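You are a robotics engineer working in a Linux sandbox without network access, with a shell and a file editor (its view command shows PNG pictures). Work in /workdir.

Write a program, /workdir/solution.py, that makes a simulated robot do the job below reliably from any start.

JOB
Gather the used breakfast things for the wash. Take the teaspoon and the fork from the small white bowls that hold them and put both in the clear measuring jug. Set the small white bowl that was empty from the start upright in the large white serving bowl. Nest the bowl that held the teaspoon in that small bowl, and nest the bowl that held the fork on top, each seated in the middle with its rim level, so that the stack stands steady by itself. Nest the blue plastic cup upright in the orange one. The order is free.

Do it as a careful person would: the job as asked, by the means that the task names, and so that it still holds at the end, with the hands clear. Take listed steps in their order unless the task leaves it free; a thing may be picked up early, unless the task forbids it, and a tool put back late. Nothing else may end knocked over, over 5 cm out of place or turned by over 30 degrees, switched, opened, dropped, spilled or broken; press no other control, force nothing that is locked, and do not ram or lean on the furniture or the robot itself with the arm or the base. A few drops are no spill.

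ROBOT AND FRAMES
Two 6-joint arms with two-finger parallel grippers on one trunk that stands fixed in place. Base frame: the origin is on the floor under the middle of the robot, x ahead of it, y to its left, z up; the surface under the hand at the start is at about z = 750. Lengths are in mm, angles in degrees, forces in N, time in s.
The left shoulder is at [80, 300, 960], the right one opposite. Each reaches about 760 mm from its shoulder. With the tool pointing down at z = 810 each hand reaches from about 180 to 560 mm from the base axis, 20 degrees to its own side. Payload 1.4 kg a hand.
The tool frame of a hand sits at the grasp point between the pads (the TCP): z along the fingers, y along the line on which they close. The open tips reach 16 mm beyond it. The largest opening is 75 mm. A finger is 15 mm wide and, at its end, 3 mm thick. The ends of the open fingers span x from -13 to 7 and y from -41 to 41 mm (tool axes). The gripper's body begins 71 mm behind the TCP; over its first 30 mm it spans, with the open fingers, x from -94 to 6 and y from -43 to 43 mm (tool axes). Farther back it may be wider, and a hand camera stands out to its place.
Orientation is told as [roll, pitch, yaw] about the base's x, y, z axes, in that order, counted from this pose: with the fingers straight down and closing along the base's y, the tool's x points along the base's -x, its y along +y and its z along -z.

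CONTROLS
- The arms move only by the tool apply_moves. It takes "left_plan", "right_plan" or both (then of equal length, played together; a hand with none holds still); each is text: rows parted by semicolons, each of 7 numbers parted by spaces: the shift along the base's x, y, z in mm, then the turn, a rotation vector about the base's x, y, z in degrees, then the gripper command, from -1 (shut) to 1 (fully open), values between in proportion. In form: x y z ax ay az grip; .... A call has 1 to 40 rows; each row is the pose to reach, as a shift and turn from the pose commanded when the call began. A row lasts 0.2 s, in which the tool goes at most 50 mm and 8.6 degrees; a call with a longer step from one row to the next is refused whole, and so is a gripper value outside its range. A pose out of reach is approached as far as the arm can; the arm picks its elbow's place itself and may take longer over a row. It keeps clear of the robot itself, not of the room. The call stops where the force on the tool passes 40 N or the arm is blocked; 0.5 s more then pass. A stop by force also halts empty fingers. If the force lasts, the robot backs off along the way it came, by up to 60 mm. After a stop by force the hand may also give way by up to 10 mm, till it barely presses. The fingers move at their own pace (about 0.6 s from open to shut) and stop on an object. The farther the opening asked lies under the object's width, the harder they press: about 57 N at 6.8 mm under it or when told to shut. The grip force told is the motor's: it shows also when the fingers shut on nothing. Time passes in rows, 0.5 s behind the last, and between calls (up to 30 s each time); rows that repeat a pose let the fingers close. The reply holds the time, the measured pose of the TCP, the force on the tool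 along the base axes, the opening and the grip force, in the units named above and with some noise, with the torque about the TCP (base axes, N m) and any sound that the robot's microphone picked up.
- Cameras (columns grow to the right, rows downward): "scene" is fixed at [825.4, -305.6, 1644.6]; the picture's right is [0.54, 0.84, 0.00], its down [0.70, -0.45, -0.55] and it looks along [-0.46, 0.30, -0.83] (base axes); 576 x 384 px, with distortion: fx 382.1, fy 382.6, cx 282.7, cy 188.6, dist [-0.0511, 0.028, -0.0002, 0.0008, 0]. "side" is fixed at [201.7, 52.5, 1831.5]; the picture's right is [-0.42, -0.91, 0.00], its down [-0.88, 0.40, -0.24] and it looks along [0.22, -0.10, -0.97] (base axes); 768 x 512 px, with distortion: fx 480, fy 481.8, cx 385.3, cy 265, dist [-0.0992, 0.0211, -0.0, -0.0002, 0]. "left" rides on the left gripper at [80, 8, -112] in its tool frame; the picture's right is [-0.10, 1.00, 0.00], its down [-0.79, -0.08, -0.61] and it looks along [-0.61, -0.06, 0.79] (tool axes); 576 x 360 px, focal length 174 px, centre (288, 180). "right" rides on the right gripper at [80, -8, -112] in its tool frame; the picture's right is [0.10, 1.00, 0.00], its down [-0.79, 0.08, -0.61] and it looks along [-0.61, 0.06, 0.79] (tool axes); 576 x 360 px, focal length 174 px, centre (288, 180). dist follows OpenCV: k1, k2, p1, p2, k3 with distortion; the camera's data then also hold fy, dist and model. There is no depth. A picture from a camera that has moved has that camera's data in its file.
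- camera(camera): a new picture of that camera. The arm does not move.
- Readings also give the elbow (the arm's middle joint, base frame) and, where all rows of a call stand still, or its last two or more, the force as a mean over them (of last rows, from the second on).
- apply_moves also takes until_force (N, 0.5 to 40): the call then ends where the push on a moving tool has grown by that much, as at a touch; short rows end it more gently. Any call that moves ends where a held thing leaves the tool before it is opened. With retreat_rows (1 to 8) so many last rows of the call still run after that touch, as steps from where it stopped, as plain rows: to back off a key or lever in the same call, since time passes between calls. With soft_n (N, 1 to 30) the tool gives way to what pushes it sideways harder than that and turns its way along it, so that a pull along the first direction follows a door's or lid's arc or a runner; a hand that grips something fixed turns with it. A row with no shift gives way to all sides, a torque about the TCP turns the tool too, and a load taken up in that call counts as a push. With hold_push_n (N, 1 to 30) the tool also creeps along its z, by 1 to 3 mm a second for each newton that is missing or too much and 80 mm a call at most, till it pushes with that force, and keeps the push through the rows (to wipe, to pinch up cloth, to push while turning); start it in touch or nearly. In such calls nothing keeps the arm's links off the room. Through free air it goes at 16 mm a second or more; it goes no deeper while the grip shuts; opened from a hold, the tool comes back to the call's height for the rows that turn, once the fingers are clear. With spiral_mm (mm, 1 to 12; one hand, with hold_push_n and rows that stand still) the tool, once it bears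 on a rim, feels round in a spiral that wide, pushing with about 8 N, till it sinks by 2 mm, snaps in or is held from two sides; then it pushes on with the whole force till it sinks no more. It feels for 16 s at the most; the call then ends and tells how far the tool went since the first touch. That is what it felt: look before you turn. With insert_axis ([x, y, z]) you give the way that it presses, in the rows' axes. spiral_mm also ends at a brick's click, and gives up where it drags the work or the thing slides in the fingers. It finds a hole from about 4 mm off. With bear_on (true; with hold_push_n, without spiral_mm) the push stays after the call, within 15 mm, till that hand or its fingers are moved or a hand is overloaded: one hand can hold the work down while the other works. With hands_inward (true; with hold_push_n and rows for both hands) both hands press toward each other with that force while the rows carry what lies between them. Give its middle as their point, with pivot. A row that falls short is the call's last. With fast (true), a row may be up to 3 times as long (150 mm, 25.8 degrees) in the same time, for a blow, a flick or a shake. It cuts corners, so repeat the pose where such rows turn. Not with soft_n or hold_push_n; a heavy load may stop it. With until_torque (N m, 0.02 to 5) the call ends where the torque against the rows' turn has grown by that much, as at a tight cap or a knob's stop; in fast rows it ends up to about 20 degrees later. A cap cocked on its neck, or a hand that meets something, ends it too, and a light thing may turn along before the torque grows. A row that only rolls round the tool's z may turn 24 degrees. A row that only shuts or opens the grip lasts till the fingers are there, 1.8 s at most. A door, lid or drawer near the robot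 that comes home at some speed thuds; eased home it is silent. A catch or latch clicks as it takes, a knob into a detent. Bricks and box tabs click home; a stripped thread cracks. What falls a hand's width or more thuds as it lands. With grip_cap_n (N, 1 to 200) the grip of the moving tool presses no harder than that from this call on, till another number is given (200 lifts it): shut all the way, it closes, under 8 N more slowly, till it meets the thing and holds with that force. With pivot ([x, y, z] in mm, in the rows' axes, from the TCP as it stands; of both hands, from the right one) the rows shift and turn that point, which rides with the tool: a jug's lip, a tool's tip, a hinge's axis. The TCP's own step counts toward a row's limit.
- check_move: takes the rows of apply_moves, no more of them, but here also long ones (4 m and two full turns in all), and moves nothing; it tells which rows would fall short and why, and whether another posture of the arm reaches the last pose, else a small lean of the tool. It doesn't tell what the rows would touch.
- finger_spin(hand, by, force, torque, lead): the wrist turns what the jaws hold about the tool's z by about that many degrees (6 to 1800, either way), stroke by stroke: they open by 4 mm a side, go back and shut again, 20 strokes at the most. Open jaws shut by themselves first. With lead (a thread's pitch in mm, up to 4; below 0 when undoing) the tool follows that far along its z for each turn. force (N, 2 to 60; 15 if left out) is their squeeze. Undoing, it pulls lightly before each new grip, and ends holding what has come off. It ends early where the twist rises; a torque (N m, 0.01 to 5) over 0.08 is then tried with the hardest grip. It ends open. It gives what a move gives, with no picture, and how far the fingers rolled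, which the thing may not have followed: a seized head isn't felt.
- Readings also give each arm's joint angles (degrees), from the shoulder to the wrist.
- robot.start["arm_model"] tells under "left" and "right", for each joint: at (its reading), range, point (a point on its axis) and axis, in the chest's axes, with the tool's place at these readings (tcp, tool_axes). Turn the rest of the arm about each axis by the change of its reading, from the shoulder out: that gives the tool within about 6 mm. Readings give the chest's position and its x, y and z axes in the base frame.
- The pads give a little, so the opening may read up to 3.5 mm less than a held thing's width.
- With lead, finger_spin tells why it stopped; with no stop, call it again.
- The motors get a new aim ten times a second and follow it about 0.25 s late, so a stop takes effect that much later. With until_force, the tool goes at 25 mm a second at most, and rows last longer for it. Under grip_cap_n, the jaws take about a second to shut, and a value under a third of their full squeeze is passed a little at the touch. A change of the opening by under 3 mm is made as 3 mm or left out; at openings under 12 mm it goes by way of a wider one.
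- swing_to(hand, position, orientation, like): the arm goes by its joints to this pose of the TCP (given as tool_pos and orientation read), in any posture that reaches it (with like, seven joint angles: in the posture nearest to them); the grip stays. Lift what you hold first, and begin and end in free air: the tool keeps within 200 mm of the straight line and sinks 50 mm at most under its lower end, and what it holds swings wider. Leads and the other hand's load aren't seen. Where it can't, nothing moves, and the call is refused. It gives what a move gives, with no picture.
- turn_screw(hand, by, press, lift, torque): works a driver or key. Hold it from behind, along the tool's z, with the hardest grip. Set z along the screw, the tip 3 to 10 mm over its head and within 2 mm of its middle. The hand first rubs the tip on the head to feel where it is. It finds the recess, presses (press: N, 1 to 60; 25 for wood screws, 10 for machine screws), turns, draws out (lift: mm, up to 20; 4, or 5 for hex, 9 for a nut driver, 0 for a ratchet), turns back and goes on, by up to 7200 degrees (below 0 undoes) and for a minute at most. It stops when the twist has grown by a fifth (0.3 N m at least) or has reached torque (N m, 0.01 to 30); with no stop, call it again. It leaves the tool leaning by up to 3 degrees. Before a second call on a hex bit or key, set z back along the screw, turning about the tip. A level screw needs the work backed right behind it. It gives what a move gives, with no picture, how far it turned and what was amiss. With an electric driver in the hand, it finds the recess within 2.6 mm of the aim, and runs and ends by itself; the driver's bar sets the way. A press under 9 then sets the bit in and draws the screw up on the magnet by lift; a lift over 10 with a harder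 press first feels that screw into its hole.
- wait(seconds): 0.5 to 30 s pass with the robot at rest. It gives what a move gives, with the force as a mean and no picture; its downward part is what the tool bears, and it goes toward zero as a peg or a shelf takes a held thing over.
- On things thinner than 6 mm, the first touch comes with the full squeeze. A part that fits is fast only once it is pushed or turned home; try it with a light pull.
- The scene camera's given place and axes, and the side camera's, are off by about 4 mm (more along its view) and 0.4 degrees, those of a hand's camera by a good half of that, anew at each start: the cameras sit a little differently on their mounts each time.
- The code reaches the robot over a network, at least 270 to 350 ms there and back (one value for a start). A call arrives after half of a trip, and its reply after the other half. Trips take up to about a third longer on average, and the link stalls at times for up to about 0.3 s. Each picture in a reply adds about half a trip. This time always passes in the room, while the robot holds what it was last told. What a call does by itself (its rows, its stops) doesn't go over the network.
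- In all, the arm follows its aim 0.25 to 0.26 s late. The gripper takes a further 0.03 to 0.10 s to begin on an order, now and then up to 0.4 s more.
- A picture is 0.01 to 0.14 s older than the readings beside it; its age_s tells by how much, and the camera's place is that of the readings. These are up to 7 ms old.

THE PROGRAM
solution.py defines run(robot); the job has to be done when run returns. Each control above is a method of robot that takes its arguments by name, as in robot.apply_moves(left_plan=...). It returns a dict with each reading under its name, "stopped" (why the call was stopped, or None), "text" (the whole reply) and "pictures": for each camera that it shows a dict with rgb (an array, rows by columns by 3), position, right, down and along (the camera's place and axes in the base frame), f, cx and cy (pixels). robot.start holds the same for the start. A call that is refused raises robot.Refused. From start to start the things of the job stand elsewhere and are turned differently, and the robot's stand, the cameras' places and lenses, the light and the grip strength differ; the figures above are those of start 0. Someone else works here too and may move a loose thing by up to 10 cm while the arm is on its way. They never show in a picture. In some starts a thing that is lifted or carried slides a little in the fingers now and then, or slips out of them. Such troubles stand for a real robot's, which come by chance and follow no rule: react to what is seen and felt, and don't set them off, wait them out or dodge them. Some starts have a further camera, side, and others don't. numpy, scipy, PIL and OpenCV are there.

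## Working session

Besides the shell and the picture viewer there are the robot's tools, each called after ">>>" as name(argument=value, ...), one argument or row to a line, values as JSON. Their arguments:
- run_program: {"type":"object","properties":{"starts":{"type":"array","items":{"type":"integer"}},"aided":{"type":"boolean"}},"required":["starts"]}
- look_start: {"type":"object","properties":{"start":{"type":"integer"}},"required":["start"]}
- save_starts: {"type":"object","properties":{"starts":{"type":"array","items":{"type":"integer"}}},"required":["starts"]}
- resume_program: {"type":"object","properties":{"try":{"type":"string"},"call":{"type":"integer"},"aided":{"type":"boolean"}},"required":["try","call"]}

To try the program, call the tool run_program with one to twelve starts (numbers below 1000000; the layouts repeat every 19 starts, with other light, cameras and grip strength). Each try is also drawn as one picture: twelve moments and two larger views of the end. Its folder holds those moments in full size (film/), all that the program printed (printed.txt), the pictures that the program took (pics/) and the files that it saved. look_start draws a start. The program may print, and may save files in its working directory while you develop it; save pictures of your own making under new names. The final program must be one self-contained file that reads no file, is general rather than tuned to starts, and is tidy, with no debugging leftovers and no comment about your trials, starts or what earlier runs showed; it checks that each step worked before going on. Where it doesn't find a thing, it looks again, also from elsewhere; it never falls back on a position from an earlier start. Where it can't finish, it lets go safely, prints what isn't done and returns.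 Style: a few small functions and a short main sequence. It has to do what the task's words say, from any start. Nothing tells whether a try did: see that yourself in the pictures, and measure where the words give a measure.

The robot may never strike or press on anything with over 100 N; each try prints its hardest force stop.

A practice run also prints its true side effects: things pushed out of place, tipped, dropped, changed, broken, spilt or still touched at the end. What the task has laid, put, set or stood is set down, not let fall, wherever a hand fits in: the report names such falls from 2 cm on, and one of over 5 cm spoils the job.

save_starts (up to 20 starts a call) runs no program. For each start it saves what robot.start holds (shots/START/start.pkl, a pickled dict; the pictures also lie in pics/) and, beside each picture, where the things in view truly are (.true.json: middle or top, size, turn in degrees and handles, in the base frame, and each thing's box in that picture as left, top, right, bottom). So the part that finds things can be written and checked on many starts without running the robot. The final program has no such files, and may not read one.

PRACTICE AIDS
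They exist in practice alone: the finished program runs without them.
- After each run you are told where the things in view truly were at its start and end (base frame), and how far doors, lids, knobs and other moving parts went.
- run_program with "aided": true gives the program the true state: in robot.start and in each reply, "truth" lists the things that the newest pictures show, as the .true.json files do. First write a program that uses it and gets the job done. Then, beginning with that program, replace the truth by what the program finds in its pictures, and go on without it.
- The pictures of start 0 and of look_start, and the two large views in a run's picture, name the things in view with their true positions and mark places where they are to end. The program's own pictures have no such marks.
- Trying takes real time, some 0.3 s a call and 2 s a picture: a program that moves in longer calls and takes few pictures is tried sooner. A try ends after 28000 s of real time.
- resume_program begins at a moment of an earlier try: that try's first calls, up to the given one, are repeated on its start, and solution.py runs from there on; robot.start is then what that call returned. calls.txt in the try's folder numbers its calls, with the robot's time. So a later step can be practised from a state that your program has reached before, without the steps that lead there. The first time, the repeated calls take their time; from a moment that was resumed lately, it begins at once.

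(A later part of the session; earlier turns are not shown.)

```bash
cd /workdir; wc -l prog.py; cat sab.py; cat wrap.py
```

```text
1257 prog.py
SKIP=[]
E='empty bowl'; T="teaspoon's bowl"
SAB={87:[(E,-70,0,115,0,0,'t')],
88:[(E,-115,0,115,0,0,'t')],
89:[(E,-150,10,115,0,0,'t')],
90:[(T,-35,-35,66,0,0,'t')],
91:[(T,-65,-65,66,0,0,'t')],
92:[(T,-100,-95,66,0,0,'t')]}
ONLY={87:[E],88:[E],89:[E],90:['teaspoon',E,T],91:['teaspoon',E,T],92:['teaspoon',E,T]}
# dev wrapper: logging around prog.py
import pickle, traceback, sys, time, copy
import numpy as np, cv2
import prog as P
np.set_printoptions(precision=1,suppress=True,linewidth=250,legacy='1.25')
OUT=open('dbg.txt','w',buffering=1); ITEMS=[]; MOVES=[]; G=dict(calls=0,truth=[],last={},all={})
def fmt(a): return (f'{a:.2f}' if abs(a)<2 else f'{a:.1f}') if isinstance(a,float) else '['+' '.join(fmt(x) for x in a)+']' if isinstance(a,(list,tuple)) else str(a)
def say(*a): print(G['calls'],*[fmt(x) for x in a],file=OUT)
P.trace=say
NAMES=('teaspoon','fork','cereal bowl','serving bowl','plastic cup','measuring jug')
class Spy:
    def __init__(s,robot,side): 
        s.r=robot; s.start=dict(robot.start); s.Refused=robot.Refused
        s.start['pictures']={k:v for k,v in robot.start['pictures'].items() if side or k!='side'}
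        s.start.pop('truth',None)
    def __getattr__(s,n):
        def f(**k):
            r=getattr(s.r,n)(**k); G['calls']+=1
            if n=='apply_moves': MOVES.append((G['calls'],k,{a:b for a,b in r.items() if a not in('pictures','truth')}))
            if r.get('stopped'): say('STOP',r['stopped'][:150])
            for line in r['text'].split('\n'):
                if 'sound' in line or 'heard' in line or 'short' in line: say('TEXT',line[:200])
            if n=='camera':
                G['pic']=dict(r['pictures'][k['camera']]); G['pic']['rgb']=cv2.imencode('.png',np.asarray(G['pic']['rgb']),[cv2.IMWRITE_PNG_COMPRESSION,1])[1]; G['truth']=[t for t in r.get('truth') or [] if 'centre' in t and t['name'] in NAMES]
                ch=[t for t in G['truth'] if (t['name'],tuple(t['centre']),t['tilt']) not in G['last']]
                for t in ch: G['last'][(t['name'],tuple(t['centre']),t['tilt'])]=1
                if ch: say('      T',*[f"{t['name'][:5]}{[int(x) for x in t['centre']]} y{t['yaw']:.0f} t{t['tilt']} z{int(t['foot_top_z'][0])}".replace(', ',',') for t in ch])
            return r
        return f
def things(w):
    if 'list' not in G: G['list']=w.vessels+w.cutlery
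    return G['list']
def snap(w):
    T=things(w); ix=lambda t: None if t is None else T.index(t)
    return dict(state=w.state(),cov=w.cov.astype(np.float32),arms=[(a.q,a.opening,a.seen_at) for a in w.arms],
        things=[(t.laid,t.arm and w.arms.index(t.arm),ix(t.inside),getattr(t,'seat',None),t.lost) for t in T])
def run(robot,main=None,side=None):
    import os
    if side is None: side=int(os.getcwd().split('start')[-1])%3==0
    spy=Spy(robot,side); pic=P.World.picture; look=P.World.look
    def pic2(w,mount):
        v=pic(w,mount); things(w); G['world']=w
        v.item=dict(cam=mount.name,pic=G['pic'],truth=G['truth'],call=G['calls']); return v
    def look2(w,*mounts):
        before=snap(w); p0=[a.pose()[0] for a in w.arms]; views=look(w,*mounts)
        ITEMS.append(dict(call=G['calls'],before=before,after=snap(w),views=[v.item for v in views]))
        out=[]
        for v in views:
            a=v.mount; out+=[a.name[:2]+('' if v.good else ' BAD')]
            if a in w.arms and len(views)<4 and a is mounts[0]: out+=[a.pose()[0],'d',a.pose()[0]-p0[w.arms.index(a)],'o',a.opening]
            out+=[f"{v.share(w.standing()):.2f}"]+[f"h{v.share([t]):.2f}" for t in w.vessels if t.arm]
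        say('   look',*out)
        return views
    P.World.picture=pic2; P.World.look=look2
    sabotage(int(os.getcwd().split('start')[-1]))
    t0=time.process_time()
    try: (main or P.run)(spy)
    except Exception: say(traceback.format_exc()[-1500:]); print('EXCEPTION',traceback.format_exc()[-200:])
    import resource; say('cpu',time.process_time()-t0,'MB',resource.getrusage(0).ru_maxrss//1000)
    summary(spy)
    pickle.dump(dict(start=robot.start,items=ITEMS,moves=MOVES,side=side),open('log.pkl','wb'))

def summary(spy):
    out=open('dbg.txt').read()
    print('calls',G['calls'],'BAD',out.count('BAD'),'stops',out.count('STOP'),'|',' '.join(l.replace('TROUBLE the','')[:48] for l in out.split('\n') if 'TROUBLE' in l)[:260])

def sabotage(start):
    """sab.py: SAB={start:[(name,dx,dy,dz,yaw[,tilt[,'t']])]}: let the thing fall after it was taken ('t': offsets from its seat)"""
    import sab
    todo=list(sab.SAB.get(start,[])); take=P.take; bring=P.bring
    def take2(w,thing,target):
        take(w,thing,target); ev=next((e for e in todo if e[0]==thing.name),None)
        if ev and len(ev)>6:
            todo.remove(ev); a=thing.arm; off,sa,ways,_=thing.seats(target,a)
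            b=(P.rate_seats(w,a,thing,target,thing.hold())-2*P.length(P.turn_between(thing.axes,sa))).argmax()
            p,ax=P.tool_pose(thing.hold(),target.centre+off[b],P.about(P.Y,float(ev[5]))@sa[b])
            P.travel(w,a,p+ways[b]+[ev[1],ev[2],0],ax); w.look(*w.stands,*w.arms); thing.inside=target
            a.line(p+ev[1:4],ax); say('SABOTAGE',*ev); a.jaws(15); a.line(a.pose()[0]+40*P.UP); a.jaws(0)
        elif ev:
            todo.remove(ev); a=thing.arm; p,ax=P.tool_pose(thing.hold(),*thing.home); ax=P.about(P.UP,float(ev[4]))@ax
            if len(ev)>5: ax=ax@P.about(P.X,float(ev[5]))
            a.line(a.pose()[0]+max(0,ev[3]-50)*P.UP+(60*P.UP if abs(ev[1])+abs(ev[2])>100 else 0)); h=max(a.pose()[0][2]-p[2],ev[3]); a.line(p+[ev[1],ev[2],h],ax); a.line(p+ev[1:4],ax); say('SABOTAGE',*ev); a.jaws(22); a.line(a.pose()[0]+30*P.UP); a.jaws(0)
    def bring2(w,thing,target):
        if thing.name in sab.SKIP or (start in getattr(sab,'ONLY',{}) and thing.name not in sab.ONLY[start]):
            if isinstance(thing,P.Utensil): thing.inside=None
            return True
        return bring(w,thing,target)
    P.take=take2; P.bring=bring2
```

```bash
cd /workdir; sed -n 1,420p prog.py
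```

```text
"""Gathers the breakfast things: cutlery into the jug, the bowls into a stack, one cup into the other.

Lengths are in mm. Every vessel is a known shape whose outline is fitted to the pictures; the same fit tells how far
the cameras and hands are from where they are read. Each thing is taken, put in its place and checked there.
"""
from contextlib import suppress
from itertools import permutations

import cv2
import numpy as np
from scipy.linalg import block_diag
from scipy.spatial.transform import Rotation

TABLE = 750.0
ABOVE_ALL = TABLE + 185
HAND_CAMERA = np.array([80, 0, -112])
X, Y, UP = np.eye(3)
TOOL_DOWN = np.diag([-1.0, 1.0, -1.0])
JOINTS = [0, 1, 3, 4, 5, 6]
JOINT_PLAY = np.radians([0.25, 0.8, 0.45, 0.33, 0.38, 0.32])
STRETCHED_ELBOW = np.radians(34)
RANDOM = np.random.default_rng(0)

# Vessels: (depth below the rim, outer radius).
BOWL = [(0, 73.6), (1.2, 75), (8, 74), (18, 71.5), (28, 68), (38, 62.5), (48, 55), (58, 44), (67, 31)]
SERVING_BOWL = [(0, 123), (2, 125), (12, 123), (26, 119.5), (41, 113), (56, 104), (71, 90.5), (85, 73.5), (99, 50)]
CUP = [(0, 36.3), (1, 36.5), (50, 32.6), (100, 28.5)]
JUG = [(0, 59.7), (1, 60), (72, 54), (145, 48)]
GLASS = [(0, 39.5), (1, 40), (46, 36), (92, 32)]
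# Cutlery: (way from the grip toward the head, height, half width), from the handle's end to the tip.
TEASPOON = [(-26, -1, 4), (-2, 0, 4), (32, 6, 2.6), (53, 10, 2), (66, 9, 2.5), (74, 7, 10), (88, 6, 14), (101, 6, 12), (112, 7, 4)]
FORK = [(-64, -3, 5.5), (-12, 0, 5), (23, 0, 3.2), (46, -3, 3), (58, -5, 7), (72, -6, 11), (100, 1, 12), (130, 15, 10)]
LEAST_SHARE = {"white": 0.38, "blue": 0.28, "orange": 0.25, "clear": 0.18, "steel": 0.25}
# How far a vessel's pose may be off: shifts in mm and turns in radians, in its own axes.
ON_TABLE = np.array([6, 6, 0.2, 0.002, 0.002, 0.002])
ANYHOW = np.array([4, 4, 4, 0.06, 0.06, 0.06])


class Trouble(Exception):
    """A step did not go as planned."""


def trace(*a):
    pass


# Geometry

def unit(v):
    return v / np.maximum(length(v)[..., None], 1e-9)


def length(v):
    return np.linalg.norm(v, axis=-1)


def ramp(value, low, high):
    return np.clip((value - low) / (high - low), 0, 1)


def grid(*values):
    return [v.ravel() for v in np.meshgrid(*values, indexing="ij")]


def apply(matrix, v):
    return (matrix @ np.asarray(v, float)[..., None])[..., 0]


def turn(vector):
    """Rotation matrices from rotation vectors of any leading shape."""
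    return Rotation.from_rotvec(vector.reshape(-1, 3)).as_matrix().reshape(vector.shape + (3,))


def about(axis, degrees):
    return turn(np.radians(degrees)[..., None] * axis)


def turn_between(start, end):
    """Rotation vectors that take the axes start to the axes end."""
    change = end @ np.swapaxes(start, -1, -2)
    return Rotation.from_matrix(change.reshape(-1, 3, 3)).as_rotvec().reshape(change.shape[:-1])


def placed(points, centres, axes):
    """Points of a body's own frame in the base frame, for each of the body's poses."""
    return centres[..., None, :] + points @ np.swapaxes(axes, -1, -2)


def moved(twists, lever):
    """Shifts and turns as they act on a point at the end of that lever."""
    return np.hstack([twists[:, :3] + np.cross(twists[:, 3:], lever), twists[:, 3:]])


def resample(rows, run, marks):
    return np.stack([np.interp(marks, run, column) for column in rows.T], -1)


def ring(count):
    angle = np.linspace(0, 2 * np.pi, count, endpoint=False)
    return np.stack([np.cos(angle), np.sin(angle), 0 * angle], 1)


def box(xs, ys, zs):
    return np.stack(grid(xs, ys, zs), 1).astype(float)


TILES = box([330, 530, 730], np.arange(-500, 501, 200), [0])
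SHIFTS = np.pad(box(*[np.arange(-104, 105, 4)] * 2, [0]), ((0, 0), (0, 3)))
LOOKOUTS = box([450, 650], [-300, 0, 300], [TABLE + 150])


# What carries the cameras

class Stand:
    """error holds the shift and the turn that give a fixed camera's true pose."""

    def __init__(self, name, picture):
        self.name, self.place, self.error, self.first_rgb = name, np.array(picture["position"]), np.zeros(6), None

    def correct(self, place, axes):
        return place + self.error[:3], turn(self.error[3:]) @ axes

    def twists(self, point):
        return moved(np.eye(6), point - self.place)


class Arm:
    """q holds the joint readings, error the six joints' offsets and a shift that give the true pose."""

    def __init__(self, robot, name):
        model, chest = robot.start["arm_model"][name], np.array(robot.start["chest position"])
        self.robot, self.name = robot, name
        self.zero = np.radians(model["at"])[JOINTS]
        self.low, self.high = np.radians(np.add(model["range"], [2, -2]))[JOINTS].T
        self.pivots, self.spindles = np.array(model["point"])[JOINTS] + chest, unit(np.array(model["axis"])[JOINTS])
        self.tcp, self.tool = np.array(model["tcp"]) + chest, Rotation.from_matrix(np.array(model["tool_axes"]).T).as_matrix()
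        self.error, self.lag, self.grip, self.load = np.zeros(9), np.zeros(6), 75, None
        self.low[2], self.q = STRETCHED_ELBOW, self.zero
        self.read(robot.start)
        self.aim = self.seen_at = self.q

    def forward(self, q, error=np.zeros(9)):
        """The tool's place and axes, the joints' places, and the Jacobian (turns scaled by 200 mm)."""
        axes, shift, pivots, spindles = np.eye(3) + 0 * q[..., :1, None], error[6:], [], []
        for i, (pivot, spindle) in enumerate(zip(self.pivots, self.spindles)):
            pivots.append(axes @ pivot + shift)
            spindles.append(axes @ spindle)
            axes = axes @ turn(spindle * (q[..., i, None] + error[i] - self.zero[i]))
            shift = pivots[-1] - axes @ pivot
        place, pivots, spindles = axes @ self.tcp + shift, np.stack(pivots, -2), np.stack(spindles, -2)
        jacobian = np.concatenate([np.cross(spindles, place[..., None, :] - pivots), 200 * spindles], -1)
        return place, axes @ self.tool, pivots, jacobian

    def solve(self, place, axes, error, seed):
        """Joint readings for tool poses, and by how much they miss."""
        q, low = np.broadcast_to(seed, place.shape[:-1] + (6,)), np.minimum(self.low, seed)
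        for _ in range(20):
            now, now_axes, _, jacobian = self.forward(q, error)
            miss = np.concatenate([place - now, 200 * turn_between(now_axes, axes)], -1)
            normal = jacobian @ np.swapaxes(jacobian, -1, -2) + (20 + length(miss) ** 2 / 2)[..., None, None] * np.eye(6)
            pull = jacobian @ miss[..., None]
            stuck = np.where(np.linalg.solve(normal, pull)[..., 0] > 0, q >= self.high, q <= low)
            q = np.clip(q + np.linalg.solve(normal + 1e12 * stuck[..., None] * np.eye(6), pull)[..., 0], low, self.high)
        return q, length(miss)

    def slack(self, place, axes):
        """Degrees left to the nearest joint limit; negative out of reach."""
        q, miss = self.solve(place, axes, self.error, self.zero)
        return np.degrees(np.minimum(q - self.low, self.high - q)).min(-1) - miss

    def pose(self):
        return self.forward(self.q, self.error)[:2]

    def correct(self, place, axes):
        """The true pose of what rides on the hand, from the pose that is read."""
        (read, read_axes, *_), (true, true_axes) = self.forward(self.q), self.pose()
        return true + true_axes @ read_axes.T @ (place - read), true_axes @ read_axes.T @ axes

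    def twists(self, point):
        """How each part of the error shifts and turns what rides on the hand."""
        place, _, _, jacobian = self.forward(self.q, self.error)
        return moved(np.vstack([jacobian / np.repeat([1, 200], 3), np.eye(3, 6)]), point - place)

    def doubt(self, degrees, shift):
        """The covariance of joint offsets that leave the tool's place as it is, and of shifts."""
        offsets = np.radians(degrees)[:, None] * np.hstack([np.eye(6), -self.forward(self.q)[3][:, :3]])
        return offsets.T @ offsets + np.diag([0] * 6 + [shift ** 2] * 3)

    def read(self, reply):
        """Takes over the readings. Returns how far a joint has turned since the last ones."""
        place, before = np.array(reply[self.name + "_tool_pos"]), self.q
        axes = Rotation.from_euler("xyz", reply[self.name + "_orientation"], degrees=True).as_matrix() @ TOOL_DOWN
        self.q = self.solve(place, axes, np.zeros(9), np.radians(reply[self.name + "_joint angles"])[JOINTS])[0]
        self.opening = reply[self.name + "_opening"]
        if self.load:
            self.load.follow()
        return np.degrees(np.abs(self.q - before).max())

    def play(self, aims):
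        """One call through these commanded postures."""
        places, axes = self.forward(np.vstack([self.aim, aims]))[:2]
        rows = np.column_stack([places - places[0], np.degrees(turn_between(axes[0], axes)), 0 * places[:, 0] + self.grip / 37.5 - 1])
        reply = self.robot.apply_moves(**{self.name + "_plan": "; ".join(" ".join(f"{v:.2f}" for v in row) for row in rows[1:])})
        moved, self.aim = self.read(reply), aims[-1]
        if reply["stopped"] or "out of reach" in reply["text"]:
            self.aim, self.lag = self.q, np.zeros(6)
        if self.load and (self.opening < 0.6 or "left the tool" in str(reply["stopped"])):
            lost = self.load
            lost.lay(lost.centre, lost.axes)
            lost.lost, lost.inside = True, None
            raise Trouble(f"the {lost.name} is not in the fingers")
        if reply["stopped"] or "out of reach" in reply["text"]:
            raise Trouble(reply["stopped"] or "out of reach")
        return moved

    def sag(self):
        """How far the joints rest off their command beyond their play. What is more than the load can cause is contact."""
        most = np.radians(3.5 if isinstance(self.load, Vessel) else 0.8)
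        return np.clip(self.aim - self.q - self.lag, -most, most)

    def follow(self, postures, pace=1.0):
        """Goes through joint postures; each joint is led by its sag and by the play that its friction gives it."""
        aims, sag = [self.aim], self.sag()
        play = JOINT_PLAY + np.abs(sag) / 5 * bool(self.load)
        for before, posture in zip([self.q, *postures], postures):
            self.lag = np.clip(self.lag + 10 * (posture - before), -play, play)
            aims.append(np.clip(posture + sag + self.lag, self.low - 0.02, self.high + 0.02))
        self.sweep(np.array(aims), pace)

    def sweep(self, aims, pace):
        places, axes = self.forward(aims)[:2]
        run = np.r_[0, np.maximum(length(np.diff(places, axis=0)) / 26, length(turn_between(axes[:-1], axes[1:])) / 0.09).cumsum()]
        aims = resample(aims, run, np.linspace(0, run[-1], int(run[-1] / pace) + 2))
        for first in range(1, len(aims), 32):
            self.play(aims[first:first + 32])
        for _ in range(6):
            if self.play(aims[-1:]) < 0.5:
                break
            trace("moving", np.degrees(self.q[2]))

    def line(self, place, axes=None, pace=0.5):
        start, start_axes = self.pose()
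        share = np.linspace(0, 1, 2 + int(length(place - start) / 25))[1:, None]
        spin = turn_between(start_axes, start_axes if axes is None else axes)
        self.follow(self.solve(start + share * (place - start), turn(share * spin) @ start_axes, self.error, self.q)[0], pace)

    def unload(self):
        """Leaves the load's weight to what it stands on, so that the hand doesn't spring up as it opens."""
        self.sweep(np.array([self.aim, self.q + self.lag]), 0.3)

    def jaws(self, opening):
        self.grip = opening
        self.play(np.array([self.aim, self.aim]))

    def parts(self, opening):
        """The corners of the hand's convex parts in tool axes: two fingers, the slide, the motor, the camera."""
        sections = ((16, (-4, 3), 3), (0, (-13, 7), 6), (-35, (-27, 7), 14), (-71, (-60, 7), 24))
        fingers = [np.vstack([box(xs, side * (opening / 2 + np.array([0, thick])), [z]) for z, xs, thick in sections]) for side in (-1, 1)]
        return fingers + [box((-94, 7), (-45, 45), (-71, -101)), box((-76, -12), (-32, 32), (-101, -150)), box((72, 108), (-24, 24), (-105, -142))]

    def skin(self, opening):
        """Points spread over the hand, in tool axes."""
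        parts = self.parts(opening)
        points = [np.linspace(finger[:-4], finger[4:], 5).reshape(-1, 3) for finger in parts[:2]]
        points += [box(*map(np.linspace, block[0], block[-1], (5, 5, 2))) for block in parts[2:]]
        return np.vstack(points + [np.linspace([-10, 0, -130], [72, 0, -125], 5)])


# Things

class Thing:
    """centre and axes are its pose: the one it was laid in, carried along by the arm that holds it, plus its error."""

    def __init__(self, name):
        self.name, self.arm, self.inside, self.home, self.taken_from = name, None, None, None, None
        self.lay(np.zeros(3), np.eye(3))
        self.lost = True

    def frame(self):
        return self.arm.pose() if self.arm else (np.zeros(3), np.eye(3))

    def lay(self, centre, axes, arm=None):
        if self.arm:
            self.arm.load = None
        if arm:
            arm.load = self
        self.arm, self.error, self.lost = arm, np.zeros(6), False
        origin, frame = self.frame()
        self.laid = frame.T @ (centre - origin), frame.T @ axes
        self.follow()

    def follow(self):
        origin, frame = self.frame()
        self.centre = origin + frame @ (self.laid[0] + self.laid[1] @ self.error[:3])
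        self.axes = frame @ self.laid[1] @ turn(self.error[3:])

    def hold(self):
        """The tool's pose in the thing's own frame."""
        place, axes = self.frame()
        return self.axes.T @ (place - self.centre), self.axes.T @ axes

    def containers(self):
        return [self.inside, *self.inside.containers()] if self.inside else []


class Vessel(Thing):
    """centre is the middle of the rim; seat is the height of its rim over that of the vessel it is to stand in."""
    open_to_take, open_to_leave, leeway, highest_release = 36, 15, 3.5, 10

    def __init__(self, name, colour, profile, seat=None):
        super().__init__(name)
        self.colour, self.seat = colour, seat
        self.depths, self.radii = np.array(profile, float).T
        self.height = self.depths[-1]

    def radius(self, depth):
        return np.interp(depth, self.depths, self.radii)

    def surface(self, count=72):
        """Rings on the outer wall."""
        rings = self.radii[:, None, None] * ring(count) - self.depths[:, None, None] * UP
        return placed(rings.reshape(-1, 3), self.centre, self.axes)

    def twists(self, point):
        return moved(block_diag(self.axes.T, self.axes.T), point - self.centre)

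    def distance(self, points):
        own = (points - self.centre) @ self.axes
        depth, out = -own[..., 2], length(own[..., :2])
        wall = np.maximum(-depth, np.abs(out - self.radius(depth) + 2) - 2)
        handle = np.maximum(8 - depth, np.abs(out - 80) - 22) + 3
        return np.minimum(wall, handle) if self.name == "jug" else wall

    def ground(self, points):
        """The height of its inside under these points."""
        out = length(points[..., :2] - self.centre[:2])
        depth = np.interp(out + 5, self.radii[:0:-1], self.depths[:0:-1])
        return np.where(out < self.radii[1], self.centre[2] + 1 - np.minimum(depth, self.height - 8), TABLE)

    def slides(self):
        """The ways in which it may slide and swing between the pads."""
        place, axes = self.hold()
        return moved(block_diag(axes.T * [[4], [1], [5]], axes.T * [[0.15], [0.12], [0.04]]), -place - 10 * axes[:, 2])

    def grips(self):
        """Ways to pinch the rim: the tool's poses in the vessel's frame, and how awkward they are."""
        wall, depth = (17, 17) if self.colour == "white" else (5, 13)
        lean, side = grid([10, 20, 30, 40, 48, 56, 64], [-1, 1])
        axes = about(Y, wall) @ about(UP, 90 * side) @ about(Y, -lean) @ TOOL_DOWN
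        tips = [self.radius(depth) - 0.5, 0, -depth] + np.outer(0.65 * depth * np.tan(np.radians(lean)) * side, Y)
        return tips - 16 * axes[..., 2], axes, lean / 3 + np.maximum(lean - 45, 0) / 2

    def sides(self):
        """Turns about itself that leave it as it is for the fingers, and how awkward they are."""
        return about(UP, np.arange(0, 360, 10)), 0

    def seats(self, target, arm):
        """Poses from the target's rim in which to leave it, the ways up from there, and how awkward they are."""
        rise = max(v.centre[2] for v in [target, *target.containers()]) - target.centre[2] + self.height - self.seat + 25
        spring_on_landing = 2 * unit((target.centre - arm.pivots[0]) * [1, 1, 0]) * (self.colour == "white")
        return np.tile(self.seat * UP - spring_on_landing, (36, 1)), self.sides()[0], np.tile(rise * UP, (36, 1)), 0

    def stages(self, top):
        """The heights over its seat at which to look on the way down."""
        return self.height - self.seat + 12, self.height - self.seat - 15, 12, -2

    def seated(self, target):
        """Whether it stands upright in the middle of the target, all the way down."""
        offset = self.centre - target.centre
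        play = 6 if self.seat > 0 else 14
        return length(offset[:2]) < play and abs(offset[2] - self.seat) < 5 and length(self.axes[:2, 2]) < np.radians(3.5)


class Utensil(Thing):
    """centre is the grip on the handle; the first axis points to the head, the third off the upper face."""
    open_to_take, open_to_leave, leeway, highest_release = 26, 20, 8, 40

    def __init__(self, name, stations):
        super().__init__(name)
        stations = np.array(stations, float)
        along, height, self.widths = resample(stations, stations[:, 0], np.linspace(*stations[[0, -1], 0], 30)).T
        self.spine, self.middle = np.stack([along, 0 * along, height], 1), (along[0] + along[-1]) / 2 * X
        sides = [self.spine + np.outer(side * self.widths, Y) for side in (-1, 1)]
        border = np.vstack([sides[0], sides[1][::-1]])
        beyond = np.array([side[end] + way * gap * X for side in sides for end, way in ((0, -1), (-1, 1)) for gap in (8, 14)])
        self.strokes = np.vstack([border, beyond - 2.5 * X]), np.vstack([np.roll(border, 1, 0), beyond + 2.5 * X])
        self.margin = np.vstack([border + 5 * step for step in np.vstack([np.eye(3), -np.eye(3)])])
        self.worth = np.r_[np.ones(len(border)), -np.ones(len(beyond))]

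    def surface(self, count=None):
        return placed(self.spine, self.centre, self.axes)

    def distance(self, points):
        own = (points - self.centre) @ self.axes
        return length(own - np.clip(own, self.spine[0] * X, self.spine[-1] * X)) - 10

    def midpoint(self):
        return self.centre + self.axes @ self.middle

    def turn_over(self):
        for points in (self.spine, self.margin, *self.strokes):
            points[:, 2] *= -1

    def grips(self):
        angle, along = grid([-12, 0, 8, 16, 24, 32, 45], [0, 8, 18, 32])
        axes = about(Y, -angle) @ about(UP, 180) @ TOOL_DOWN
        return resample(self.spine, self.spine[:, 0], along) - 5 * axes[..., 2], axes, along / 3

    def sides(self):
        roll = np.arange(-40, 41, 10)
        return about(X, roll), (roll / 9) ** 2

    def seats(self, jug, arm):
        """Head down, with the tip on the floor and the handle leaning away from the arm."""
        swing, lean, farthest, side, height = grid(np.arange(-45, 46, 15), [6, 14, 22, 30], [-26, 5], [-20, 0, 20], [16, 25, 38, 54, 75])
        heading = about(UP, np.degrees(np.arctan2(*(jug.centre - arm.pivots[0])[1::-1])) + swing)
        axes = heading @ about(Y, 90 + lean) @ about(X, 180)
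        tips = apply(heading, np.c_[np.clip(32 - 133 * np.tan(np.radians(lean)), -30 + np.abs(side) / 3, farthest), side, 0 * side])
        centres = tips + np.outer(height - jug.height, UP) - axes @ self.spine[-1]
        awkward = np.abs(swing) / 20 - lean / 4 + np.abs(side) / 5 + np.interp(height, [16, 25, 54, 75], [0, 12, 115, 150])
```

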